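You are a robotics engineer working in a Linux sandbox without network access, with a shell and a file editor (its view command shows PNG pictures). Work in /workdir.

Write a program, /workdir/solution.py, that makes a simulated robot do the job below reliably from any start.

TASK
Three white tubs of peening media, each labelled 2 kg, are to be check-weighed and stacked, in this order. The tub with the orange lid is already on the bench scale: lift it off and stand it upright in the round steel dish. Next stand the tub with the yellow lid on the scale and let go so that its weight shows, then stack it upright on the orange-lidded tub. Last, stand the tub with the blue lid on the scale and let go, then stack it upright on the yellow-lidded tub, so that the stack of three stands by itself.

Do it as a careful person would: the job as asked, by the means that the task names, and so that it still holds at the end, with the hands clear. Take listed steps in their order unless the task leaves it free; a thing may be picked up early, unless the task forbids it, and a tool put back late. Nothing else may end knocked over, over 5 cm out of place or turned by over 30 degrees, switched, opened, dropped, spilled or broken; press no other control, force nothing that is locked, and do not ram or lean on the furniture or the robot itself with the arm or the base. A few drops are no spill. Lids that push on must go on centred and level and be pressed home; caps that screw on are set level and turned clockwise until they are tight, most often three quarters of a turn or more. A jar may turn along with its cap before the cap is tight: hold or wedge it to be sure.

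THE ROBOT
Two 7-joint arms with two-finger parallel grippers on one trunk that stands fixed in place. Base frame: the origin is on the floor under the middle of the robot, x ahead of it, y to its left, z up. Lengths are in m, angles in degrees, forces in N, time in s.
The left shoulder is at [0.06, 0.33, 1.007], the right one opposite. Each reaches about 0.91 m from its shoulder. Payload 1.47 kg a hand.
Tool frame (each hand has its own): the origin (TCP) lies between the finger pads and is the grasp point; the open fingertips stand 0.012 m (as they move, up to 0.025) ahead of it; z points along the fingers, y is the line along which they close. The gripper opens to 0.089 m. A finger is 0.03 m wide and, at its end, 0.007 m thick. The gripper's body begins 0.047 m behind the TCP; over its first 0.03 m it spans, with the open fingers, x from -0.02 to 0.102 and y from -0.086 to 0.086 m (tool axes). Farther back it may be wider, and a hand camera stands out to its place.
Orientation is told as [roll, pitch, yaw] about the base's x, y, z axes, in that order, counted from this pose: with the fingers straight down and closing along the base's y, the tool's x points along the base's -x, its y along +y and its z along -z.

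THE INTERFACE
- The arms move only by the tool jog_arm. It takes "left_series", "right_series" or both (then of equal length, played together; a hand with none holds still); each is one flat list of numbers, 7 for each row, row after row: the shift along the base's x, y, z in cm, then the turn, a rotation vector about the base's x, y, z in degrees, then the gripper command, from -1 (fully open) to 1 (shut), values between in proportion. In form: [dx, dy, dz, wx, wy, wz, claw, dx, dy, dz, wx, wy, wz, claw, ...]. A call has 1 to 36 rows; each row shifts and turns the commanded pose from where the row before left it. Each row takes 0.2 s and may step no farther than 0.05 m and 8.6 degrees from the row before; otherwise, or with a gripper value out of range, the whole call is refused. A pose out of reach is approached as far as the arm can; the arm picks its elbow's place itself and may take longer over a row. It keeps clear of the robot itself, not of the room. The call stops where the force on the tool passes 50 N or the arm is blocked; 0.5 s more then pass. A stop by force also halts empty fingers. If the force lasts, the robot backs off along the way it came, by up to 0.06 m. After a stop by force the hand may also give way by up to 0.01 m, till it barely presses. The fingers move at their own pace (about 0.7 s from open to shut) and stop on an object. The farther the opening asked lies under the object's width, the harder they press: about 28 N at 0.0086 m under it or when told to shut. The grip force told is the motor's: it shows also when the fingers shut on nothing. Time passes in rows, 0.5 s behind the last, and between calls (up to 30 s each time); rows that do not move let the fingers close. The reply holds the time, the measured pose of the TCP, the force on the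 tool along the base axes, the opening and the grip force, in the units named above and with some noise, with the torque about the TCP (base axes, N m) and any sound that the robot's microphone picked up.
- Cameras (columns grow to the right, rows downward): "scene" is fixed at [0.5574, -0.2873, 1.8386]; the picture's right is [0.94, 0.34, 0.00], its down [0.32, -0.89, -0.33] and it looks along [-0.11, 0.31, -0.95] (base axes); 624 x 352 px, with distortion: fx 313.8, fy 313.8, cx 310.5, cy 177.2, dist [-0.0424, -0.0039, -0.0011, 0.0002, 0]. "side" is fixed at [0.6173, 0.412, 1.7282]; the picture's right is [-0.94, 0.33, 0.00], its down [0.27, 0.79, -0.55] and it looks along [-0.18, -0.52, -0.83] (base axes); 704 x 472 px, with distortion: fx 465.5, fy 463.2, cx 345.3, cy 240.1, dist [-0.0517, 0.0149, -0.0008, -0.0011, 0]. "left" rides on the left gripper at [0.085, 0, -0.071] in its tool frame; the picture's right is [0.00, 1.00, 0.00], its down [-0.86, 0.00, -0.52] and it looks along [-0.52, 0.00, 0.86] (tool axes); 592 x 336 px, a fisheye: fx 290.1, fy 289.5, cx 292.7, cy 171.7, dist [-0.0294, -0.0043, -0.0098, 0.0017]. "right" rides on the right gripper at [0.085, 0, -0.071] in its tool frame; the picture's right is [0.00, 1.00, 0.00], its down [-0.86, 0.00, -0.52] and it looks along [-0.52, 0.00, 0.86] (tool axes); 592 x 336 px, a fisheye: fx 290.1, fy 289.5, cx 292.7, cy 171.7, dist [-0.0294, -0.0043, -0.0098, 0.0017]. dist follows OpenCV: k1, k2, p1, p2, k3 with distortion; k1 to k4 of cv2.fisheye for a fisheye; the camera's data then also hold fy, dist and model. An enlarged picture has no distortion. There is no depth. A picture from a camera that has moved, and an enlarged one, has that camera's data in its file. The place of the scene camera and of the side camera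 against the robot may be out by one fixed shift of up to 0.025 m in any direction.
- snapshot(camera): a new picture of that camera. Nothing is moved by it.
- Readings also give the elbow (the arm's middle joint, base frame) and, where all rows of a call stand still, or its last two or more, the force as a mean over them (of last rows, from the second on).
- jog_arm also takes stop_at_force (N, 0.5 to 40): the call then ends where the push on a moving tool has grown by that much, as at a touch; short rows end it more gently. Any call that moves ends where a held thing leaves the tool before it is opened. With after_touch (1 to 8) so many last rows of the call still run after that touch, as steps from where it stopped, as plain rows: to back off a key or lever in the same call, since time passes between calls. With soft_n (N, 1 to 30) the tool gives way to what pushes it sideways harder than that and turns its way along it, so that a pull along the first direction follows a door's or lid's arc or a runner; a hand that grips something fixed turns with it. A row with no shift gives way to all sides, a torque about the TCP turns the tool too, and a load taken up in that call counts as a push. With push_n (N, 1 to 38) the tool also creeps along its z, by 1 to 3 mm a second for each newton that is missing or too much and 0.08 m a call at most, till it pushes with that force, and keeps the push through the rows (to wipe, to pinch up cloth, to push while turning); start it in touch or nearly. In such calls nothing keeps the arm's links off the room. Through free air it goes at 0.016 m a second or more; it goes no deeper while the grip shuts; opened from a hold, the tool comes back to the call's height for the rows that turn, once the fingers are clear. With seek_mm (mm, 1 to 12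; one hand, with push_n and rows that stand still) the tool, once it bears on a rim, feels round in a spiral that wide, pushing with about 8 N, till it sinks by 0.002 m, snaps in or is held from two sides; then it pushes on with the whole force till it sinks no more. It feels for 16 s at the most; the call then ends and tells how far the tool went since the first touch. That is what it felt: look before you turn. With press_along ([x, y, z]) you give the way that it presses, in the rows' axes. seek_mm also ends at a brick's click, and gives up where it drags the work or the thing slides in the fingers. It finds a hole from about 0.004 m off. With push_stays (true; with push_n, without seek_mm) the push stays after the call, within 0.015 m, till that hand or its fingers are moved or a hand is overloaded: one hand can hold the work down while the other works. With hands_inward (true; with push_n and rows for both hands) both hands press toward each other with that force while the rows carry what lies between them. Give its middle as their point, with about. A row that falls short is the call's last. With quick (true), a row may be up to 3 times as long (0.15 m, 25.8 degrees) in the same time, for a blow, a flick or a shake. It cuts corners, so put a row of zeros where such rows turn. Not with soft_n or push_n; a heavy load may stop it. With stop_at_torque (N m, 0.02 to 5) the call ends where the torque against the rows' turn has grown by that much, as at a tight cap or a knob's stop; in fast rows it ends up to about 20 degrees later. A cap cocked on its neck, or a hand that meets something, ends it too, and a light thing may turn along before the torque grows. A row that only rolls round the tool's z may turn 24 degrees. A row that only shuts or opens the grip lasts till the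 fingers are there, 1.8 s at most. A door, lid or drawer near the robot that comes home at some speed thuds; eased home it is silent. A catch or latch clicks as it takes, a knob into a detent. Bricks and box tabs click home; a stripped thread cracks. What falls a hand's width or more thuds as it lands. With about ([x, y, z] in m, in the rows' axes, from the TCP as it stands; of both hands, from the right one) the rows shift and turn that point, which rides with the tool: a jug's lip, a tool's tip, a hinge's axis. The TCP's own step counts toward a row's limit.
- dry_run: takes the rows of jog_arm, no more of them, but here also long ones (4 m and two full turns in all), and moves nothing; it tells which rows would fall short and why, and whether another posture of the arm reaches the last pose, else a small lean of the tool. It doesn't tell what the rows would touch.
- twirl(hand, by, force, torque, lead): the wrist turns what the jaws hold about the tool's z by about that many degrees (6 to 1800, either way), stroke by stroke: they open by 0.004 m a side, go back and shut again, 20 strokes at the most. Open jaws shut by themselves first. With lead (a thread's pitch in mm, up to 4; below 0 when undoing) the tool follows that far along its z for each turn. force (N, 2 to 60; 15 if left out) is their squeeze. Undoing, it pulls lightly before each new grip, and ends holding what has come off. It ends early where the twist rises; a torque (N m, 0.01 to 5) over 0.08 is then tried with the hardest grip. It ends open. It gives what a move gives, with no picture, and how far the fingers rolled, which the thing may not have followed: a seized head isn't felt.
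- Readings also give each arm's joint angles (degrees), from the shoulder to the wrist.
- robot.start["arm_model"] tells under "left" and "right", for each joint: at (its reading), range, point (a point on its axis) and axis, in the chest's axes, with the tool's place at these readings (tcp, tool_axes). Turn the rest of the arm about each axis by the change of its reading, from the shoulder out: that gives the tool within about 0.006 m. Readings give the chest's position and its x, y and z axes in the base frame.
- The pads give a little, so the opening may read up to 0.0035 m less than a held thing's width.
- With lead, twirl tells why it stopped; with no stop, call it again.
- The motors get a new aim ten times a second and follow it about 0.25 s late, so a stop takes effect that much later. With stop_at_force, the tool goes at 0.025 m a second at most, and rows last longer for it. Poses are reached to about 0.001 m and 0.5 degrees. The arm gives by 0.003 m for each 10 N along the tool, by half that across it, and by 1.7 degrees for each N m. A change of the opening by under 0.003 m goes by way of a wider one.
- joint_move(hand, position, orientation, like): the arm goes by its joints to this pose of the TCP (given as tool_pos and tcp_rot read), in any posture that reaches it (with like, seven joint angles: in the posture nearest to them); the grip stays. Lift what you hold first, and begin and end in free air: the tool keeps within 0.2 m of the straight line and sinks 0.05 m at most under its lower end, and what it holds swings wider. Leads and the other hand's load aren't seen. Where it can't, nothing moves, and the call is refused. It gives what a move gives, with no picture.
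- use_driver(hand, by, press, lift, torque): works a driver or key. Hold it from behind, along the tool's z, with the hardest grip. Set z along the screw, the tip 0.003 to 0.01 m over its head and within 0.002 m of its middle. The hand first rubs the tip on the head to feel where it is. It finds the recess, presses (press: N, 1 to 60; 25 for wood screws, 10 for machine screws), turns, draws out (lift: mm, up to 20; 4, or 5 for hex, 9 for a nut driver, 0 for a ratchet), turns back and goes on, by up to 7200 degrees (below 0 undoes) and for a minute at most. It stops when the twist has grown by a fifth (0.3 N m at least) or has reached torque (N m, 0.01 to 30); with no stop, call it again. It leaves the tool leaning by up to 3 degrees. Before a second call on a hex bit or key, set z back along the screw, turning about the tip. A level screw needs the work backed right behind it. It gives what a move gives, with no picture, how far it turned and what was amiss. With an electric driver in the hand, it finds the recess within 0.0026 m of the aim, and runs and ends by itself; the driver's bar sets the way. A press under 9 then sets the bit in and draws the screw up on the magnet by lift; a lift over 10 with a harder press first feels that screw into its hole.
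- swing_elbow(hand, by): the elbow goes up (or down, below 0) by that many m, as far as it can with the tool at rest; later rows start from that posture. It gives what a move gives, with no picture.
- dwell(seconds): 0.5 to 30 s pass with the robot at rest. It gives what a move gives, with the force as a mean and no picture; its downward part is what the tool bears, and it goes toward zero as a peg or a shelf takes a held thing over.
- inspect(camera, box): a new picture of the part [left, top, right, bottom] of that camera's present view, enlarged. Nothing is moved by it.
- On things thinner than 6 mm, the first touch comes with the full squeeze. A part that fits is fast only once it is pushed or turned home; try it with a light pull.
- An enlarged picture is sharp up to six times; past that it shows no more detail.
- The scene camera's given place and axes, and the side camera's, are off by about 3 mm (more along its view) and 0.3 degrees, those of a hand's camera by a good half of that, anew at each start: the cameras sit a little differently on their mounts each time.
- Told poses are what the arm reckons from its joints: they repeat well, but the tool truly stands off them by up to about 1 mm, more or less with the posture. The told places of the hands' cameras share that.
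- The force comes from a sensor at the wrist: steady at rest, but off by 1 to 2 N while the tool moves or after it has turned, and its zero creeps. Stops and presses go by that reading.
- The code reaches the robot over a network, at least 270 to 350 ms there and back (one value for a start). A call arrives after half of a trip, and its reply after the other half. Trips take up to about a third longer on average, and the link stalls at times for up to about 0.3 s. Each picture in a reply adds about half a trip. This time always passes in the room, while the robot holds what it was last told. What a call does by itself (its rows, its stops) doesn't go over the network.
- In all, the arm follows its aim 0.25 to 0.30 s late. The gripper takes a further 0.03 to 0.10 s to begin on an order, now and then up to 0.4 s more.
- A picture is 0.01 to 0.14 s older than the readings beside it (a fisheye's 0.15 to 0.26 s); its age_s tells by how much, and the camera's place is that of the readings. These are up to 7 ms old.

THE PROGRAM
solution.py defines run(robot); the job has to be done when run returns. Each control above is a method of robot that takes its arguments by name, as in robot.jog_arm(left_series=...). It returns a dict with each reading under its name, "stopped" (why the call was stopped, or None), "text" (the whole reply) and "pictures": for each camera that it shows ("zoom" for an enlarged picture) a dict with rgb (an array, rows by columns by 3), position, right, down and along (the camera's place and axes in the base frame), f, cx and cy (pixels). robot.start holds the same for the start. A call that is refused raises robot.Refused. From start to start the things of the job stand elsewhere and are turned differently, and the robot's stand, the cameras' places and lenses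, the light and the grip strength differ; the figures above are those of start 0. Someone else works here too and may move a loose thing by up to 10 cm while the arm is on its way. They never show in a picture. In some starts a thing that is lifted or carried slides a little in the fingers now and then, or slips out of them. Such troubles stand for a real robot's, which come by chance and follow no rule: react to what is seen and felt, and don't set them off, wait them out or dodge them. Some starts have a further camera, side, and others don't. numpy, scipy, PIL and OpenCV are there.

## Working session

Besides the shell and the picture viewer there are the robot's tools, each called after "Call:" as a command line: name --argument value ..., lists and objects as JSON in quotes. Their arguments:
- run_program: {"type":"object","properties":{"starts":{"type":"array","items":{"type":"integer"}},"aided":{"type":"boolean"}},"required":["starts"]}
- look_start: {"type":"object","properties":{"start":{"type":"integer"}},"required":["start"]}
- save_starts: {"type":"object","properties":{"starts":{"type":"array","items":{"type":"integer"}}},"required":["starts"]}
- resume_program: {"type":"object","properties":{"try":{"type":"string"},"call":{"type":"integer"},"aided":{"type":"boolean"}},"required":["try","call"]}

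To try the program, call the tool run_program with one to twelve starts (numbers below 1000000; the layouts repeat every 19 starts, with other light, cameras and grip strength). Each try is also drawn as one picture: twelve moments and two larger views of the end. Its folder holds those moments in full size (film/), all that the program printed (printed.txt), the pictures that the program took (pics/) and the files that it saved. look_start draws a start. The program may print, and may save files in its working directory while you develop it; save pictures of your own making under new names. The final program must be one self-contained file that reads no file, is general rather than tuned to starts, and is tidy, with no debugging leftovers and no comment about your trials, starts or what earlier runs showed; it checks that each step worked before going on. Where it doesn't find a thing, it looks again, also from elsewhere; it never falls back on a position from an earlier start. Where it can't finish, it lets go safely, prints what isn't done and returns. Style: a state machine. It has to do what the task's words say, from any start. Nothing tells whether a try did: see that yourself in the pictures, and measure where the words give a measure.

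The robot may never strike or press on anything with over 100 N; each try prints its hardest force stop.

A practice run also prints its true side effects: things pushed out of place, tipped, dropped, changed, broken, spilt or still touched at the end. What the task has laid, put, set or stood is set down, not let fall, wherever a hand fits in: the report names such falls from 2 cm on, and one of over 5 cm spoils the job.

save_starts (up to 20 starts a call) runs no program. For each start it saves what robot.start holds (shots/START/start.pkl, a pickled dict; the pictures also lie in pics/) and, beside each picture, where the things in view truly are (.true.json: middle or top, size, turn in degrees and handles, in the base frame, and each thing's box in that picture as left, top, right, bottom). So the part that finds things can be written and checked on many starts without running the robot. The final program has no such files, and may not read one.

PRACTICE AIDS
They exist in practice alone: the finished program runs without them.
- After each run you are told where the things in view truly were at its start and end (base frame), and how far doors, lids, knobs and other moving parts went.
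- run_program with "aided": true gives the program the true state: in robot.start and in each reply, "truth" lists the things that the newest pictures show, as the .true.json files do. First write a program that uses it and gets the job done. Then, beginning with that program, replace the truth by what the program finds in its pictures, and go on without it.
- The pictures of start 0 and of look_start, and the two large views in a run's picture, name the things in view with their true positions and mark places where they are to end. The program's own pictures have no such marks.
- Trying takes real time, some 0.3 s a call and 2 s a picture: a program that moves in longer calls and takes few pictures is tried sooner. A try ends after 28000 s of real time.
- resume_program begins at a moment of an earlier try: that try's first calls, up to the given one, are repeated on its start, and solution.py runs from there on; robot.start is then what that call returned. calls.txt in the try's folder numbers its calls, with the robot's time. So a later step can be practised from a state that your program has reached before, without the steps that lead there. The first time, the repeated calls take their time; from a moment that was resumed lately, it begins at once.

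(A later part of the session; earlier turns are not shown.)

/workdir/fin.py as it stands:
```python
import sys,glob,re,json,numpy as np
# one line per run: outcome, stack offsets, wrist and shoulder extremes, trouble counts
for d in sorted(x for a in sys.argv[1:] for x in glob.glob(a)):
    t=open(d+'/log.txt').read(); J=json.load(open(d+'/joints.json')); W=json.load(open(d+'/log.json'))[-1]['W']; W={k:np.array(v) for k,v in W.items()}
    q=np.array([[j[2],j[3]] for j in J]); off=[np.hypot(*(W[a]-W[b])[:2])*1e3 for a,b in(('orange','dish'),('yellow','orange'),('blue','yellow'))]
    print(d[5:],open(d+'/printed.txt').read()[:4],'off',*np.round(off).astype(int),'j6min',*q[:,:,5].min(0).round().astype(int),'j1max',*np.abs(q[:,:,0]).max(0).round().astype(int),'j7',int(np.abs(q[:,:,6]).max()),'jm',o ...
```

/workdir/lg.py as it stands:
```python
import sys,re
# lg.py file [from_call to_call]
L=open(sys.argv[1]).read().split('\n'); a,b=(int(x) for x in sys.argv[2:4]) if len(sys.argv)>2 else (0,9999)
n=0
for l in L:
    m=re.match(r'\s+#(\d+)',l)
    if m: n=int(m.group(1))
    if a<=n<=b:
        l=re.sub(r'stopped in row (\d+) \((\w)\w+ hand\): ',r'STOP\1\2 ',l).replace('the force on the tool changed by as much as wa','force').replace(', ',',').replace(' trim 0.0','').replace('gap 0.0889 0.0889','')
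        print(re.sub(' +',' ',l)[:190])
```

Call:
run_program --starts '[37,39,40,44,45,46,47,48,49,50,51,52]' --aided true

```text
start 37: the program ran to its end; ended at 364 s after 171 calls; force stops 0; side effects: none; picture: runs/030_start37/film.png
truly, at the start (base frame, m): coarse steel shot tub middle [0.58, -0.07, 0.928], turned -90.0 degrees; steel parts dish middle [0.6, 0.11, 0.871], turned -90.0 degrees; fine steel shot tub middle [0.6, 0.25, 0.91], turned -90.0 degrees; bench scale middle [0.58, -0.07, 0.859], turned -90.0 degrees; ceramic bead tub middle [0.59, -0.23, 0.91], turned -90.0 degrees; bench scale tare button middle [0.494, -0.125, 0.869], slid to -0.0 (shut 0.0, open 0.002)
truly, at the end (base frame, m): coarse steel shot tub middle [0.598, 0.108, 0.924], turned -76.0 degrees; steel parts dish middle [0.6, 0.11, 0.871], turned -90.0 degrees; fine steel shot tub middle [0.597, 0.107, 1.044], turned -65.0 degrees; bench scale middle [0.58, -0.07, 0.859], turned -90.0 degrees; ceramic bead tub middle [0.597, 0.11, 1.164], turned -121.0 degrees; bench scale tare button middle [0.494, -0.125, 0.869], slid to -0.0 (shut 0.0, open 0.002)
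truly, parts that move: bench scale tare button slides from 0 (shut) to 2 (open) mm: -0 at the start, -0 to -0 on the way, -0 at the end; start button slides from 0 (shut) to 4 (open) mm: -0 at the start, -0 to -0 on the way, -0 at the end; main switch turns from 0 (shut) to 90 (open) degrees: 90 at the start, 90 to 90 on the way, 90 at the end; stop button slides from 0 (shut) to 4 (open) mm: -0 at the start, -0 to -0 on the way, -0 at the end
Done: the tubs are weighed and stand stacked in the dish.
tries [1, 2, 1, 1, 1, 1] {} {'search': 1, 'turn_back': 0} t 362.4

start 39: the program ran to its end; ended at 379 s after 178 calls; force stops 0; side effects: none; picture: runs/030_start39/film.png
truly, at the start (base frame, m): coarse steel shot tub middle [0.58, -0.12, 0.928], turned -90.0 degrees; steel parts dish middle [0.6, 0.06, 0.871], turned -90.0 degrees; fine steel shot tub middle [0.6, 0.2, 0.91], turned -90.0 degrees; bench scale middle [0.58, -0.12, 0.859], turned -90.0 degrees; ceramic bead tub middle [0.59, -0.28, 0.91], turned -90.0 degrees; bench scale tare button middle [0.494, -0.175, 0.869], slid to -0.0 (shut 0.0, open 0.002)
truly, at the end (base frame, m): coarse steel shot tub middle [0.599, 0.06, 0.924], turned -80.0 degrees; steel parts dish middle [0.6, 0.06, 0.871], turned -90.0 degrees; fine steel shot tub middle [0.601, 0.055, 1.044], turned -45.0 degrees; bench scale middle [0.58, -0.12, 0.859], turned -90.0 degrees; ceramic bead tub middle [0.601, 0.053, 1.164], turned -122.0 degrees; bench scale tare button middle [0.494, -0.175, 0.869], slid to -0.0 (shut 0.0, open 0.002)
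truly, parts that move: bench scale tare button slides from 0 (shut) to 2 (open) mm: -0 at the start, -0 to -0 on the way, -0 at the end; start button slides from 0 (shut) to 4 (open) mm: -0 at the start, -0 to -0 on the way, -0 at the end; stop button slides from 0 (shut) to 4 (open) mm: -0 at the start, -0 to -0 on the way, -0 at the end
Done: the tubs are weighed and stand stacked in the dish.
tries [1, 1, 1, 1, 1, 1] {} {'search': 1, 'turn_back': 0} t 377.7

start 40: the program ran to its end; ended at 331 s after 156 calls; force stops 0; side effects: none; picture: runs/030_start40/film.png
truly, at the start (base frame, m): coarse steel shot tub middle [0.53, -0.12, 0.928], turned -90.0 degrees; steel parts dish middle [0.55, 0.06, 0.871], turned -90.0 degrees; fine steel shot tub middle [0.55, 0.2, 0.91], turned -90.0 degrees; bench scale middle [0.53, -0.12, 0.859], turned -90.0 degrees; ceramic bead tub middle [0.54, -0.28, 0.91], turned -90.0 degrees; bench scale tare button middle [0.444, -0.175, 0.869], slid to -0.0 (shut 0.0, open 0.002)
truly, at the end (base frame, m): coarse steel shot tub middle [0.548, 0.061, 0.924], turned -71.0 degrees; steel parts dish middle [0.55, 0.06, 0.871], turned -90.0 degrees; fine steel shot tub middle [0.549, 0.06, 1.044], turned -51.0 degrees; bench scale middle [0.53, -0.12, 0.859], turned -90.0 degrees; ceramic bead tub middle [0.548, 0.058, 1.164], turned -130.0 degrees; bench scale tare button middle [0.444, -0.175, 0.869], slid to -0.0 (shut 0.0, open 0.002)
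truly, parts that move: bench scale tare button slides from 0 (shut) to 2 (open) mm: -0 at the start, -0 to -0 on the way, -0 at the end; start button slides from 0 (shut) to 4 (open) mm: -0 at the start, -0 to -0 on the way, -0 at the end; main switch turns from 0 (shut) to 90 (open) degrees: 90 at the start, 90 to 90 on the way, 90 at the end; stop button slides from 0 (shut) to 4 (open) mm: -0 at the start, -0 to -0 on the way, -0 at the end
Done: the tubs are weighed and stand stacked in the dish.
tries [1, 1, 1, 1, 1, 1] {} {'search': 1, 'turn_back': 0} t 329.6

start 44: the program ran to its end; ended at 501 s after 229 calls; force stops 1, the hardest at 50 N; side effects: none; picture: runs/030_start44/film.png
truly, at the start (base frame, m): coarse steel shot tub middle [0.58, -0.12, 0.928], turned -90.0 degrees; steel parts dish middle [0.6, 0.06, 0.871], turned -90.0 degrees; fine steel shot tub middle [0.6, 0.2, 0.91], turned -90.0 degrees; bench scale middle [0.58, -0.12, 0.859], turned -90.0 degrees; ceramic bead tub middle [0.59, -0.28, 0.91], turned -90.0 degrees; bench scale tare button middle [0.494, -0.175, 0.869], slid to -0.0 (shut 0.0, open 0.002)
truly, at the end (base frame, m): coarse steel shot tub middle [0.599, 0.058, 0.924], turned -81.0 degrees; steel parts dish middle [0.6, 0.06, 0.871], turned -90.0 degrees; fine steel shot tub middle [0.599, 0.056, 1.044], turned 5.0 degrees; bench scale middle [0.58, -0.12, 0.859], turned -90.0 degrees; ceramic bead tub middle [0.597, 0.057, 1.164], turned -117.0 degrees; bench scale tare button middle [0.494, -0.175, 0.869], slid to -0.0 (shut 0.0, open 0.002)
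truly, parts that move: bench scale tare button slides from 0 (shut) to 2 (open) mm: -0 at the start, -0 to -0 on the way, -0 at the end; start button slides from 0 (shut) to 4 (open) mm: -0 at the start, -0 to -0 on the way, -0 at the end; stop button slides from 0 (shut) to 4 (open) mm: -0 at the start, -0 to -0 on the way, -0 at the end; main switch turns from 0 (shut) to 90 (open) degrees: 90 at the start, 90 to 90 on the way, 90 at the end
Done: the tubs are weighed and stand stacked in the dish.
tries [1, 3, 1, 2, 1, 1] {} {'search': 1, 'turn_back': 2} t 499.8

start 45: the program ran to its end; ended at 387 s after 171 calls; force stops 0; side effects: none; picture: runs/030_start45/film.png
truly, at the start (base frame, m): coarse steel shot tub middle [0.53, -0.12, 0.928], turned -90.0 degrees; steel parts dish middle [0.55, 0.06, 0.871], turned -90.0 degrees; fine steel shot tub middle [0.55, 0.2, 0.91], turned -90.0 degrees; bench scale middle [0.53, -0.12, 0.859], turned -90.0 degrees; ceramic bead tub middle [0.54, -0.28, 0.91], turned -90.0 degrees; bench scale tare button middle [0.444, -0.175, 0.869], slid to -0.0 (shut 0.0, open 0.002)
truly, at the end (base frame, m): coarse steel shot tub middle [0.548, 0.057, 0.924], turned -75.0 degrees; steel parts dish middle [0.55, 0.059, 0.871], turned -90.0 degrees; fine steel shot tub middle [0.547, 0.057, 1.044], turned -50.0 degrees; bench scale middle [0.53, -0.12, 0.859], turned -90.0 degrees; ceramic bead tub middle [0.547, 0.059, 1.164], turned -119.0 degrees; bench scale tare button middle [0.444, -0.175, 0.869], slid to -0.0 (shut 0.0, open 0.002)
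truly, parts that move: bench scale tare button slides from 0 (shut) to 2 (open) mm: -0 at the start, -0 to -0 on the way, -0 at the end; start button slides from 0 (shut) to 4 (open) mm: -0 at the start, -0 to -0 on the way, -0 at the end; stop button slides from 0 (shut) to 4 (open) mm: -0 at the start, -0 to -0 on the way, -0 at the end; main switch turns from 0 (shut) to 90 (open) degrees: 90 at the start, 90 to 90 on the way, 90 at the end
Done: the tubs are weighed and stand stacked in the dish.
tries [1, 1, 1, 1, 1, 1] {} {'search': 1, 'turn_back': 0} t 385.9

start 46: the program ran to its end; ended at 373 s after 178 calls; force stops 0; side effects: none; picture: runs/030_start46/film.png
truly, at the start (base frame, m): coarse steel shot tub middle [0.53, -0.07, 0.928], turned -90.0 degrees; steel parts dish middle [0.55, 0.11, 0.871], turned -90.0 degrees; fine steel shot tub middle [0.55, 0.25, 0.91], turned -90.0 degrees; bench scale middle [0.53, -0.07, 0.859], turned -90.0 degrees; ceramic bead tub middle [0.54, -0.23, 0.91], turned -90.0 degrees; bench scale tare button middle [0.444, -0.125, 0.869], slid to -0.0 (shut 0.0, open 0.002)
truly, at the end (base frame, m): coarse steel shot tub middle [0.549, 0.107, 0.924], turned -120.0 degrees; steel parts dish middle [0.55, 0.11, 0.871], turned -90.0 degrees; fine steel shot tub middle [0.548, 0.107, 1.044], turned -35.0 degrees; bench scale middle [0.53, -0.07, 0.859], turned -90.0 degrees; ceramic bead tub middle [0.548, 0.107, 1.164], turned -104.0 degrees; bench scale tare button middle [0.444, -0.125, 0.869], slid to -0.0 (shut 0.0, open 0.002)
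truly, parts that move: bench scale tare button slides from 0 (shut) to 2 (open) mm: -0 at the start, -0 to -0 on the way, -0 at the end; start button slides from 0 (shut) to 4 (open) mm: -0 at the start, -0 to -0 on the way, -0 at the end; main switch turns from 0 (shut) to 90 (open) degrees: 90 at the start, 90 to 90 on the way, 90 at the end; stop button slides from 0 (shut) to 4 (open) mm: -0 at the start, -0 to -0 on the way, -0 at the end
Done: the tubs are weighed and stand stacked in the dish.
tries [1, 1, 1, 1, 2, 1] {} {'search': 1, 'turn_back': 2} t 371.9

start 47: the program ran to its end; ended at 437 s after 215 calls; force stops 0; side effects: none; picture: runs/030_start47/film.png
truly, at the start (base frame, m): coarse steel shot tub middle [0.63, -0.07, 0.928], turned -90.0 degrees; steel parts dish middle [0.65, 0.11, 0.871], turned -90.0 degrees; fine steel shot tub middle [0.65, 0.25, 0.91], turned -90.0 degrees; bench scale middle [0.63, -0.07, 0.859], turned -90.0 degrees; ceramic bead tub middle [0.64, -0.23, 0.91], turned -90.0 degrees; bench scale tare button middle [0.544, -0.125, 0.869], slid to -0.0 (shut 0.0, open 0.002)
truly, at the end (base frame, m): coarse steel shot tub middle [0.646, 0.106, 0.924], turned -85.0 degrees; steel parts dish middle [0.647, 0.108, 0.871], turned -86.0 degrees; fine steel shot tub middle [0.646, 0.104, 1.044], turned -80.0 degrees; bench scale middle [0.63, -0.07, 0.859], turned -90.0 degrees; ceramic bead tub middle [0.645, 0.104, 1.164], turned -122.0 degrees; bench scale tare button middle [0.544, -0.125, 0.869], slid to -0.0 (shut 0.0, open 0.002)
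truly, parts that move: bench scale tare button slides from 0 (shut) to 2 (open) mm: -0 at the start, -0 to -0 on the way, -0 at the end; start button slides from 0 (shut) to 4 (open) mm: -0 at the start, -0 to -0 on the way, -0 at the end; stop button slides from 0 (shut) to 4 (open) mm: -0 at the start, -0 to -0 on the way, -0 at the end
Done: the tubs are weighed and stand stacked in the dish.
tries [2, 1, 1, 1, 2, 1] {4: 1} {'search': 1, 'turn_back': 0} t 436.3

start 48: the program ran to its end; ended at 338 s after 162 calls; force stops 0; side effects: none; picture: runs/030_start48/film.png
truly, at the start (base frame, m): coarse steel shot tub middle [0.58, -0.07, 0.928], turned -90.0 degrees; steel parts dish middle [0.6, 0.11, 0.871], turned -90.0 degrees; fine steel shot tub middle [0.6, 0.25, 0.91], turned -90.0 degrees; bench scale middle [0.58, -0.07, 0.859], turned -90.0 degrees; ceramic bead tub middle [0.59, -0.23, 0.91], turned -90.0 degrees; bench scale tare button middle [0.494, -0.125, 0.869], slid to -0.0 (shut 0.0, open 0.002)
truly, at the end (base frame, m): coarse steel shot tub middle [0.6, 0.11, 0.924], turned -75.0 degrees; steel parts dish middle [0.6, 0.11, 0.871], turned -90.0 degrees; fine steel shot tub middle [0.6, 0.109, 1.044], turned -51.0 degrees; bench scale middle [0.58, -0.07, 0.859], turned -90.0 degrees; ceramic bead tub middle [0.602, 0.104, 1.164], turned -110.0 degrees; bench scale tare button middle [0.494, -0.125, 0.869], slid to -0.0 (shut 0.0, open 0.002)
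truly, parts that move: bench scale tare button slides from 0 (shut) to 2 (open) mm: -0 at the start, -0 to -0 on the way, -0 at the end; start button slides from 0 (shut) to 4 (open) mm: -0 at the start, -0 to -0 on the way, -0 at the end; stop button slides from 0 (shut) to 4 (open) mm: -0 at the start, -0 to -0 on the way, -0 at the end
Done: the tubs are weighed and stand stacked in the dish.
tries [1, 1, 1, 1, 1, 1] {} {'search': 1, 'turn_back': 0} t 337.2

start 49: the program ran to its end; ended at 347 s after 166 calls; force stops 0; side effects: none; picture: runs/030_start49/film.png
truly, at the start (base frame, m): coarse steel shot tub middle [0.58, -0.12, 0.928], turned -90.0 degrees; steel parts dish middle [0.6, 0.06, 0.871], turned -90.0 degrees; fine steel shot tub middle [0.6, 0.2, 0.91], turned -90.0 degrees; bench scale middle [0.58, -0.12, 0.859], turned -90.0 degrees; ceramic bead tub middle [0.59, -0.28, 0.91], turned -90.0 degrees
truly, at the end (base frame, m): coarse steel shot tub middle [0.598, 0.059, 0.924], turned -81.0 degrees; steel parts dish middle [0.6, 0.06, 0.871], turned -90.0 degrees; fine steel shot tub middle [0.598, 0.055, 1.044], turned -41.0 degrees; bench scale middle [0.58, -0.12, 0.859], turned -90.0 degrees; ceramic bead tub middle [0.598, 0.057, 1.164], turned -110.0 degrees; bench scale tare button middle [0.494, -0.175, 0.869], slid to -0.0 (shut 0.0, open 0.002)
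truly, parts that move: bench scale tare button slides from 0 (shut) to 2 (open) mm: -0 at the start, -0 to -0 on the way, -0 at the end; start button slides from 0 (shut) to 4 (open) mm: -0 at the start, -0 to -0 on the way, -0 at the end; stop button slides from 0 (shut) to 4 (open) mm: -0 at the start, -0 to -0 on the way, -0 at the end
Done: the tubs are weighed and stand stacked in the dish.
tries [1, 1, 1, 1, 1, 1] {} {'search': 1, 'turn_back': 0} t 345.9

start 50: the program ran to its end; ended at 350 s after 164 calls; force stops 0; side effects: none; picture: runs/030_start50/film.png
truly, at the start (base frame, m): coarse steel shot tub middle [0.53, -0.12, 0.928], turned -90.0 degrees; steel parts dish middle [0.55, 0.06, 0.871], turned -90.0 degrees; fine steel shot tub middle [0.55, 0.2, 0.91], turned -90.0 degrees; bench scale middle [0.53, -0.12, 0.859], turned -90.0 degrees; ceramic bead tub middle [0.54, -0.28, 0.91], turned -90.0 degrees
truly, at the end (base frame, m): coarse steel shot tub middle [0.549, 0.057, 0.924], turned -109.0 degrees; steel parts dish middle [0.55, 0.059, 0.871], turned -90.0 degrees; fine steel shot tub middle [0.548, 0.057, 1.044], turned -51.0 degrees; bench scale middle [0.53, -0.12, 0.859], turned -90.0 degrees; ceramic bead tub middle [0.548, 0.057, 1.164], turned -118.0 degrees; bench scale tare button middle [0.444, -0.175, 0.869], slid to -0.0 (shut 0.0, open 0.002)
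truly, parts that move: bench scale tare button slides from 0 (shut) to 2 (open) mm: -0 at the start, -0 to -0 on the way, -0 at the end; main switch turns from 0 (shut) to 90 (open) degrees: 90 at the start, 90 to 90 on the way, 90 at the end; start button slides from 0 (shut) to 4 (open) mm: -0 at the start, -0 to -0 on the way, -0 at the end
Done: the tubs are weighed and stand stacked in the dish.
tries [1, 1, 1, 1, 1, 1] {} {'search': 1, 'turn_back': 0} t 348.8

start 51: the program ran to its end; ended at 433 s after 212 calls; force stops 0; side effects: none; picture: runs/030_start51/film.png
truly, at the start (base frame, m): coarse steel shot tub middle [0.53, -0.07, 0.928], turned -90.0 degrees; steel parts dish middle [0.55, 0.11, 0.871], turned -90.0 degrees; fine steel shot tub middle [0.55, 0.25, 0.91], turned -90.0 degrees; bench scale middle [0.53, -0.07, 0.859], turned -90.0 degrees; ceramic bead tub middle [0.54, -0.23, 0.91], turned -90.0 degrees; bench scale tare button middle [0.444, -0.125, 0.869], slid to -0.0 (shut 0.0, open 0.002)
truly, at the end (base frame, m): coarse steel shot tub middle [0.55, 0.11, 0.924], turned -109.0 degrees; steel parts dish middle [0.55, 0.11, 0.871], turned -90.0 degrees; fine steel shot tub middle [0.549, 0.109, 1.044], turned -47.0 degrees; bench scale middle [0.53, -0.07, 0.859], turned -90.0 degrees; ceramic bead tub middle [0.548, 0.103, 1.164], turned -109.0 degrees; bench scale tare button middle [0.444, -0.125, 0.869], slid to -0.0 (shut 0.0, open 0.002)
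truly, parts that move: bench scale tare button slides from 0 (shut) to 2 (open) mm: -0 at the start, -0 to -0 on the way, -0 at the end; start button slides from 0 (shut) to 4 (open) mm: -0 at the start, -0 to -0 on the way, -0 at the end; main switch turns from 0 (shut) to 90 (open) degrees: 90 at the start, 90 to 90 on the way, 90 at the end; stop button slides from 0 (shut) to 4 (open) mm: -0 at the start, -0 to -0 on the way, -0 at the end
Done: the tubs are weighed and stand stacked in the dish.
tries [1, 2, 1, 1, 3, 1] {4: 1} {'search': 1, 'turn_back': 0} t 432.3

start 52: the program ran to its end; ended at 456 s after 206 calls; force stops 0; side effects: none; picture: runs/030_start52/film.png
truly, at the start (base frame, m): coarse steel shot tub middle [0.63, -0.07, 0.928], turned -90.0 degrees; steel parts dish middle [0.65, 0.11, 0.871], turned -90.0 degrees; fine steel shot tub middle [0.65, 0.25, 0.91], turned -90.0 degrees; bench scale middle [0.63, -0.07, 0.859], turned -90.0 degrees; ceramic bead tub middle [0.64, -0.23, 0.91], turned -90.0 degrees
truly, at the end (base frame, m): coarse steel shot tub middle [0.649, 0.106, 0.924], turned -81.0 degrees; steel parts dish middle [0.65, 0.11, 0.871], turned -90.0 degrees; fine steel shot tub middle [0.648, 0.104, 1.044], turned -81.0 degrees; bench scale middle [0.63, -0.07, 0.859], turned -90.0 degrees; ceramic bead tub middle [0.648, 0.1, 1.164], turned -120.0 degrees; bench scale tare button middle [0.544, -0.125, 0.869], slid to -0.0 (shut 0.0, open 0.002)
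truly, parts that move: bench scale tare button slides from 0 (shut) to 2 (open) mm: -0 at the start, -0 to -0 on the way, -0 at the end; start button slides from 0 (shut) to 4 (open) mm: -0 at the start, -0 to -0 on the way, -0 at the end; stop button slides from 0 (shut) to 4 (open) mm: -0 at the start, -0 to -0 on the way, -0 at the end
Done: the tubs are weighed and stand stacked in the dish.
tries [1, 1, 1, 3, 1, 1] {} {'search': 1, 'turn_back': 0} t 455.2
```

```bash
cd /workdir && cp final.py fallback_v2.py && python3 fin.py 'runs/030*' && python3 sm.py 'runs/030_start4[467]' 'runs/030_start5[12]' | grep -v "tilt [0-3]$" | cut -c1-220; grep -n "50 N\|passed\|limit" runs/030_start44/log.txt | cut -c1-250
```

```text
030_start37 Done off 3 1 3 j6min 17 24 j1max 61 159 j7 130 jm 0 lost 0 short 0 F 1 room 0 back 0 moved 1
030_start39 Done off 1 5 2 j6min 19 26 j1max 50 112 j7 156 jm 0 lost 0 short 0 F 0 room 0 back 0 moved 1
030_start40 Done off 2 1 2 j6min 13 23 j1max 102 84 j7 150 jm 0 lost 0 short 0 F 0 room 0 back 0 moved 0
030_start44 Done off 2 2 2 j6min 19 13 j1max 72 132 j7 147 jm 0 lost 3 short 0 F 1 room 0 back 2 moved 1
030_start45 Done off 3 1 2 j6min 11 13 j1max 125 147 j7 145 jm 2 lost 0 short 0 F 0 room 0 back 0 moved 1
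030_start46 Done off 3 1 0 j6min 20 14 j1max 29 91 j7 149 jm 0 lost 1 short 0 F 0 room 0 back 2 moved 1
030_start47 Done off 2 2 1 j6min 9 34 j1max 52 77 j7 130 jm 0 lost 1 short 0 F 3 room 0 back 0 moved 4
030_start48 Done off 0 1 5 j6min 24 27 j1max 34 75 j7 138 jm 0 lost 0 short 0 F 0 room 0 back 0 moved 0
030_start49 Done off 2 4 2 j6min 20 30 j1max 42 72 j7 141 jm 0 lost 0 short 0 F 0 room 0 back 0 moved 0
030_start50 Done off 2 1 0 j6min 15 26 j1max 94 149 j7 152 jm 0 lost 0 short 0 F 0 room 0 back 0 moved 2
030_start51 Done off 0 1 6 j6min 20 26 j1max 37 72 j7 142 jm 0 lost 0 short 0 F 2 room 0 back 0 moved 1
030_start52 Done off 4 2 4 j6min 5 32 j1max 170 58 j7 128 jm 1 lost 1 short 0 F 1 room 1 back 0 moved 1
runs/030_start44/log.txt
  y>s gap 77/76>0/0 load 13.3 lat 4 tilt 1 #53LOST
  y>s gap 77/76>0/0 load 13.5 lat 8 tilt 11 #72F turn_back #73LOST
runs/030_start46/log.txt
  b>y gap 75/76>55/75 load 12.4 lat 17 tilt 2 turn_back #142LOST turn_back
runs/030_start47/log.txt
  o>d gap 75/78>0/0 load 10.3 lat 3 tilt 0 #29LOST
runs/030_start51/log.txt
  y>s gap 0/0>0/0 load 0.0 lat 0 tilt 0 !! MOVED yellow [550, 250, 970] [600, 283, 970] tilt 0 #43F
  b>s gap 77/76>75/76 load 13.7 lat 6 tilt 2 #128F
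runs/030_start52/log.txt
  b>s gap 77/77>0/36 load 13.5 lat 13 tilt 1 #130LOST !! MOVED blue [630, -76, 988] [633, -69, 988] tilt 0 make_room
  b>y gap 77/78>75/78 load 14.5 lat 6 tilt 1 #195F
80:    #72 t=158.2 tcp[483, 137, 1002] F[[-0.7, 7.8, 11.9], [-0.1, -0.7, -0.1]] gap 0.0673 0.0775 trim -1.3 true [486, 151, 988] tilt 11 stopped in row 18 (left hand): the force on the tool passed its limit at 50 
```

```bash
cd /workdir && python3 lg.py runs/030_start44/log.txt 48 80 | cut -c1-170; echo ....; python3 lg.py runs/030_start46/log.txt 136 147 | cut -c1-170; echo ....; python3 lg.py runs/030_start47/log.txt 48 58 | cut -c1-170
```

```text
 #49 t=103.1 tcp[599,200,958] F[[-2.5,1.3,1.4],[1.4,-1.0,0.1]] gap 0.0768 0.0764 true [600,200,970] tilt 0 
lift yellow scale done 1
 #50 t=105.8 tcp[598,200,960] F[[-2.9,0.7,-13.3],[2.7,-0.5,-7.0]] gap 0.0768 0.076 true [599,200,973] tilt 1 
 #51 t=107.5 tcp[598,200,960] F[[-2.8,0.8,-13.2],[2.7,-0.7,-6.9]] gap 0.0768 0.076 trim -0.6 true [599,200,973] tilt 1 
 #52 t=109.2 tcp[599,200,963] F[[-1.8,1.9,-11.0],[1.9,-2.2,-9.5]] gap 0.0768 0.076 trim -1.3 true [600,200,975] tilt 1 
carry yellow scale done 1
 #53 t=113.7 tcp[499,156,998] F[[0.7,4.1,-1.6],[-0.2,-0.4,0.6]] gap 0.0 0.0 trim -1.3 true [506,165,970] tilt 0 STOP16l the held thing left the tool; the commanded 
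release yellow scale done 1
 #54 t=115.6 tcp[499,157,997] F[[-0.2,0.0,0.4],[0.0,-0.1,0.1]] gap 0.0887 0.0883 trim -1.3 
 #55 t=119.2 tcp[498,157,1053] F[[-0.0,-0.0,-0.4],[0.0,-0.3,-0.3]] gap 0.0887 0.0883 
 sees yellow [501,156,1011] err [-5,-9,41]
verify yellow scale done 1
 sees yellow [507,165,971] err [1,0,1]
next_step yellow scale done 1
check_goal yellow scale done 1
 #58 t=126.6 tcp[572,-137,1030] F[[0.1,0.2,-0.7],[-0.2,-0.1,0.1]] gap 0.0887 0.0883 
approach yellow scale done 1
 #61 t=135.9 tcp[502,170,1012] F[[0.1,-0.0,-0.0],[-0.1,-0.1,0.2]] gap 0.0887 0.0883 
 sees yellow [506,165,970] err [0,0,0]
grip yellow scale done 1 [ 45. -150.] [50. 40.] 9
 #64 t=139.1 tcp[502,170,1012] F[[0.0,-0.0,0.1],[-0.3,-0.3,-0.0]] gap 0.0887 0.0883 
 #65 t=144.2 tcp[503,168,958] F[[0.1,0.1,-0.3],[0.5,0.2,-0.1]] gap 0.0887 0.0883 
 #68 t=147.6 tcp[503,168,958] F[[-0.3,0.4,0.3],[1.1,-1.5,0.2]] gap 0.0768 0.0764 true [506,165,970] tilt 0 
lift yellow scale done 1
 #69 t=150.3 tcp[504,169,966] F[[-0.4,2.6,-13.5],[-0.0,-2.9,-6.7]] gap 0.0768 0.0764 true [507,166,978] tilt 1 
 #70 t=152.1 tcp[504,168,966] F[[-0.5,2.7,-13.4],[0.3,-3.0,-7.1]] gap 0.0768 0.0764 trim -0.7 true [507,166,979] tilt 1 
 #71 t=153.8 tcp[504,169,966] F[[-0.7,2.4,-12.4],[0.6,-2.8,-7.9]] gap 0.0768 0.0764 trim -1.3 true [507,166,979] tilt 0 
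carry yellow scale done 1
 #72 t=158.2 tcp[483,137,1002] F[[-0.7,7.8,11.9],[-0.1,-0.7,-0.1]] gap 0.0673 0.0775 trim -1.3 true [486,151,988] tilt 11 STOP18l the force on the tool passed its limit a
turn_back yellow scale done 1
carry yellow scale done 1
 #73 t=162.1 tcp[506,167,999] F[[0.7,-1.0,0.4],[0.0,0.1,0.2]] gap 0.0 0.0 trim -1.3 true [499,153,970] tilt 0 STOP15l the held thing left the tool; the commanded 
release yellow scale done 1
 #74 t=164.1 tcp[506,168,998] F[[-0.0,-0.1,0.1],[-0.2,-0.6,0.2]] gap 0.0883 0.0887 trim -1.3 
 #75 t=167.6 tcp[505,168,1054] F[[0.1,-0.1,-0.1],[-0.2,-0.5,-0.0]] gap 0.0883 0.0887 
 sees yellow [509,163,1013] err [10,10,43]
verify yellow scale done 1
 sees yellow [499,153,970] err [0,0,0]
next_step yellow scale done 1
check_goal yellow scale done 1
 #78 t=177.8 tcp[576,-136,1031] F[[0.2,0.3,-0.6],[0.1,-0.0,0.0]] gap 0.0883 0.0887 
approach yellow scale done 1
....
 #138 t=282.8 tcp[529,-89,974] F[[-0.1,0.1,0.0],[0.9,-1.9,2.0]] gap 0.0752 0.076 true [530,-88,988] tilt 0 
lift blue yellow done 4
 #139 t=286.1 tcp[530,-89,982] F[[-4.2,5.3,-7.9],[4.0,-5.2,-12.4]] gap 0.0689 0.076 true [533,-91,996] tilt 0 
carry blue yellow done 4
 #140 t=291.3 tcp[531,-89,1163] F[[-4.5,10.2,-10.6],[4.1,-11.0,-9.7]] gap 0.0611 0.0756 true [533,-92,1177] tilt 2 
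turn_back blue yellow done 4
carry blue yellow done 4
 #141 t=296.0 tcp[530,-90,1034] F[[-10.6,13.6,-10.7],[10.5,-13.7,-9.8]] gap 0.0548 0.0752 true [535,-95,1044] tilt 2 
 #142 t=297.5 tcp[530,-89,1042] F[[-4.7,6.0,-5.3],[4.1,-6.5,-9.7]] gap 0.0884 0.0 true [553,-142,988] tilt 0 STOP2r the held thing left the tool; the commanded 
 #143 t=300.2 tcp[524,-81,1069] F[[-0.1,0.1,-0.2],[-0.1,-0.2,-0.0]] gap 0.0884 0.0 true [553,-142,988] tilt 0 
turn_back blue yellow done 4
put_back blue yellow done 4
release blue yellow done 4
 #144 t=302.6 tcp[524,-81,1069] F[[0.0,0.3,-0.2],[-0.1,-0.2,-0.0]] gap 0.0884 0.0888 
 #145 t=306.1 tcp[525,-81,1125] F[[-0.1,0.1,-0.2],[-0.0,-0.0,0.1]] gap 0.0884 0.0888 
 sees blue [531,-89,1055] err [-22,53,67]
verify blue yellow done 4
 sees blue [553,-142,983] err [0,0,-5]
next_step blue yellow done 4
check_goal blue yellow done 4
....
 #48 t=95.1 tcp[636,-59,977] F[[-1.3,2.2,-10.7],[1.2,-2.3,-9.8]] gap 0.0768 0.0765 true [641,-60,992] tilt 0 
carry orange dish done 0
 #49 t=98.2 tcp[640,-1,1014] F[[-1.3,1.1,-11.4],[1.3,-1.3,-9.0]] gap 0.0765 0.0765 true [645,-2,1029] tilt 0 
carry orange dish done 0
 #52 t=102.9 tcp[646,113,1014] F[[-1.9,-1.6,-25.0],[1.8,1.2,4.4]] gap 0.0765 0.0768 true [651,117,1027] tilt 8 
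lower orange dish done 0
 #55 t=107.9 tcp[635,68,1012] F[[-0.6,2.3,-21.4],[0.6,-2.7,0.8]] gap 0.0744 0.0765 trim -2.9 true [640,73,1027] tilt 10 
 !! MOVED dish [650,110,892] [648,102,924] tilt 15
 #56 t=110.5 tcp[634,69,986] F[[-1.7,2.8,-17.2],[2.2,-0.5,-1.7]] gap 0.0744 0.0759 trim -2.9 true [640,75,1001] tilt 11 STOP8l the force on the tool changed by as much as
 !! MOVED dish [648,102,924] [647,104,917] tilt 12
 #57 t=112.2 tcp[634,70,985] F[[-0.6,2.3,-15.1],[1.2,0.3,-2.9]] gap 0.0744 0.0756 trim -2.9 true [640,77,1000] tilt 12 STOP4l the force on the tool changed by as much as 
 #58 t=114.1 tcp[635,70,982] F[[0.8,-0.2,-15.4],[-0.4,0.3,0.5]] gap 0.0744 0.0756 trim -2.9 true [641,78,998] tilt 12 STOP5l the force on the tool changed by as much as w
```

```bash
cd /workdir && cat mk.sh && wc -l src/*.py && cat src/a_head.py src/d_hands.py
```

```text
#!/bin/bash
cd /workdir
cat src/a_head.py src/b_see.py src/b_shape.py src/c_plan.py src/d_hands.py src/e_job.py > final.py
if [ "$1" = dev ]; then cat final.py src/z_dev.py > solution.py; else cp final.py solution.py; fi
python3 -c "import ast;ast.parse(open('solution.py').read())" && wc -l solution.py
   45 src/a_head.py
  117 src/b_see.py
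   61 src/b_shape.py
  279 src/c_plan.py
  174 src/d_hands.py
  431 src/e_job.py
   64 src/x_aided.py
   13 src/y_awk.py
   10 src/y_pin.py
   15 src/y_res.py
   55 src/z_dev.py
 1264 total
"""Check-weigh three 2 kg tubs and stack them in the steel dish.

A tub is heavier than one hand's payload and its body is wider than the gripper opens, so both
hands pinch its lid side by side and share the weight.  The program is a state machine (see Job).
Lengths are in m, angles in degrees and forces in N; places are in the base frame.
"""
from collections import Counter
from contextlib import suppress
from dataclasses import dataclass, field, replace
from itertools import product

import cv2
import numpy as np
from scipy.optimize import least_squares
from scipy.spatial.transform import Rotation

HANDS = ("left", "right")
UP = np.array([0.0, 0.0, 1.0])
FINGERS_DOWN = np.diag([-1.0, 1.0, -1.0])
OPEN, SHUT = -1.0, 1.0

TUB_HEIGHT = 0.120
TUB_RADIUS = 0.048
TUB_WEIGHT = 20.3
LID_RADIUS = 0.0404
LID_BAND = 0.020
DISH_RADIUS = 0.074
DISH_HEIGHT = 0.042
DISH_FLOOR = 0.014
SCALE_HEIGHT = 0.018
PAYLOAD = 14.4


def unit(azimuth):
    a = np.radians(azimuth)
    return np.array([np.cos(a), np.sin(a), 0.0])


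def apart(a, b):
    """Horizontal distance between two places."""
    return float(np.hypot(a[0] - b[0], a[1] - b[1]))


def at_height(place, z):
    return np.array([place[0], place[1], z])


# ---------------------------------------------------------------------------------------------
# Moving: both hands together, along a line of stances
# ---------------------------------------------------------------------------------------------

class Hands:
    """Turns stances into rows of jog_arm, and keeps the newest readings."""

    ROW_TIME = 0.2
    MOST_ROWS = 36
    EASY_POSTURE = [25, 0, -15, 85, 45, 88, -72]

    def __init__(self, robot, stance):
        self.robot = robot
        self.reading = robot.start
        self.claws = np.full(2, OPEN)
        self.stance = stance           # the stance last commanded
        self.aim = self.poses()        # the poses from which the next rows count
        self.trim = 0.0                # the left hand is held this much higher, the right one lower
        self.zero = np.zeros((2, 3))   # what the force sensors read with no load

    def poses(self):
        return [(np.array(self.reading[f"{hand}_tool_pos"]),
                 Rotation.from_euler("xyz", self.reading[f"{hand}_tcp_rot"], degrees=True).as_matrix() @ FINGERS_DOWN)
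                for hand in HANDS]

    def offsets(self, stance):
        """How far each hand is measured to be from its place in a stance."""
        return np.array([pose[0] - stance.pose(i)[0] for i, pose in enumerate(self.poses())])

    def centre(self):
        """Where the centre of the stance is measured to be."""
        return self.stance.centre + self.offsets(self.stance).mean(axis=0)

    def forces(self):
        return np.array([self.reading.get(f"{hand}_mean force", self.reading[f"{hand}_contact_force"])
                         for hand in HANDS]) - self.zero

    def loads(self):
        """The weight that each hand bears."""
        return -self.forces()[:, 2]

    def gaps(self):
        return np.array([self.reading[f"{hand}_finger_gap"] for hand in HANDS])

    def gripping(self):
        """Which of the hands are shut on a lid."""
        return (self.claws == SHUT) & (self.gaps() > 0.055)

    def slipping(self):
        """Whether a hand has slid far toward the lid's edge, where the lid is narrower."""
        return self.gaps().min() < 0.069

    def off_middle(self):
        """Where the lid's middle lies from the centre: toward the hand that holds it where it is wider."""
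        left, right = self.gaps()
        return 0.66 * (left - right) * self.line()

    def hang(self):
        """The place over which the tub's middle hangs: toward the hand that bears more."""
        left, right = self.loads()
        return self.centre() + 0.014 * (left - right) / TUB_WEIGHT * self.line()

    def line(self):
        """The level direction from the right hand to the left one."""
        return unit(self.stance.azimuth.mean() + 90)

    def wound_up(self, hand):
        """Whether this arm's shoulder has twisted far toward its limits, or its wrist has flipped over."""
        angles = self.reading[f"{hand}_joint angles"]
        return abs(angles[0]) + abs(angles[2]) > 175 or angles[5] < 0

    def tare(self):
        self.zero = self.forces() + self.zero

    def targets(self, stance):
        return [(stance.pose(i)[0] + sign * self.trim * UP, stance.pose(i)[1]) for i, sign in enumerate((1, -1))]

    def rows(self, before, after):
        """The rows of both hands from one pair of poses to the next."""
        steps = np.array([[100 * (q - p), Rotation.from_matrix(s @ r.T).as_rotvec(degrees=True)]
                          for (p, r), (q, s) in zip(before, after)])
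        count = 1 + int(np.max(np.linalg.norm(steps, axis=2) / [3.5, 8.0]))
        return [np.column_stack([steps.reshape(2, 6) / count, self.claws])] * count

    def send(self, stances, **options):
        """Go through these stances, a row for each.  Returns whether the hands got to the last."""
        line = [self.aim] + [self.targets(stance) for stance in stances]
        rows = np.array([row for pair in zip(line, line[1:]) for row in self.rows(*pair)])
        for first in range(0, len(rows), self.MOST_ROWS):
            left, right = rows[first:first + self.MOST_ROWS].transpose(1, 0, 2).reshape(2, -1).tolist()
            self.reading = self.robot.jog_arm(left_series=left, right_series=right, **options)
            if self.reading["stopped"]:
                break
        miss = max(np.linalg.norm(pose[0] - target[0]) for pose, target in zip(self.poses(), line[-1]))
        if self.reading["stopped"] or miss > 0.015:
            self.note_stop([self.stance, *stances])
            return False
        unloaded = np.all(self.claws == OPEN) and np.abs(self.forces()).max() < 4
        self.stance, self.aim = stances[-1], self.poses() if unloaded and miss > 0.0015 else line[-1]
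        return True

    def note_stop(self, way):
        """Work out where on this way the hands were left: a touch leaves their aim on its line."""
        self.stance = min(in_steps(way, 0.001), key=lambda stance: np.sum(self.offsets(stance) ** 2))
        if "row's line" in (self.reading["stopped"] or ""):
            self.aim = self.targets(self.stance)
        else:
            self.stance, self.aim = self.stance.at(self.centre()), self.poses()

    def follow(self, way, speed, **options):
        """Go through these stances, starting and ending gently.  Returns whether the hands arrived."""
        way = [self.stance, *way]
        marks = np.cumsum([0.0] + [a.distance(b) + 1e-9 for a, b in zip(way, way[1:])])
        calls = int(np.ceil(marks[-1] / (speed * self.ROW_TIME * (self.MOST_ROWS - 7))))
        for start, end in zip(np.arange(calls) * marks[-1] / calls, np.arange(1, calls + 1) * marks[-1] / calls):
            count = 2 + int(np.ceil((end - start) / (speed * self.ROW_TIME)))
            pace = np.minimum(np.minimum(np.arange(1, count + 1), np.arange(count, 0, -1)), 3)
            stances = []
            for mark in start + (end - start) * np.cumsum(pace) / pace.sum():
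                k = min(np.searchsorted(marks, mark, side="right") - 1, len(way) - 2)
                stances.append(way[k].toward(way[k + 1], (mark - marks[k]) / (marks[k + 1] - marks[k])))
            if not self.send(stances + stances[-1:] * 3, **options):
                return False
        return True

    def hold(self, rows=4):
        self.send([self.stance] * rows)

    def wait(self, seconds):
        self.reading = self.robot.dwell(seconds=seconds)

    def unwind(self, stance):
        """Take the arms into this stance by their joints, in an easy posture."""
        for hand in sorted(HANDS, key=self.wound_up):
            position, axes = stance.pose(HANDS.index(hand))
            orientation = Rotation.from_matrix(axes @ FINGERS_DOWN).as_euler("xyz", degrees=True)
            with suppress(self.robot.Refused):
                self.reading = self.robot.joint_move(hand=hand, position=position.tolist(),
                                                     orientation=orientation.tolist(), like=self.EASY_POSTURE)
        self.stance = stance
        self.stance, self.aim = stance.at(self.centre()), self.poses()

    def shut(self, which=(0, 1)):
        self.tare()
        self.claws[list(which)] = SHUT
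        self.hold(6)

    def open(self, which=(0, 1)):
        self.claws[list(which)] = OPEN
        for _ in range(3):
            if self.gaps()[list(which)].min() < 0.087:
                self.hold(5)
        self.trim = 0.0

    def share_load(self):
        """Have the hand that bears too much held a little lower from now on.  Returns whether one does."""
        left, right = self.loads()
        uneven = not self.slipping() and self.gripping().all() and max(left, right) > 0.88 * PAYLOAD
        if uneven:
            self.trim = np.clip(self.trim - 0.0001 * (left - right), -0.003, 0.003)
        return uneven

    def withdraw_empty(self):
        """Take away a hand that has lost the lid while the other still holds it.  Returns whether there is one."""
        empty = (self.claws == SHUT) & ~self.gripping()
        if not (empty.any() and self.gripping().any()):
            return False
        i = int(np.argmax(empty))
        self.open([i])
        away = self.stance.hover().pose(i)[0] - self.stance.pose(i)[0]
        self.follow([replace(self.stance, aside=np.outer(empty, away))], 0.08)
        return True
```

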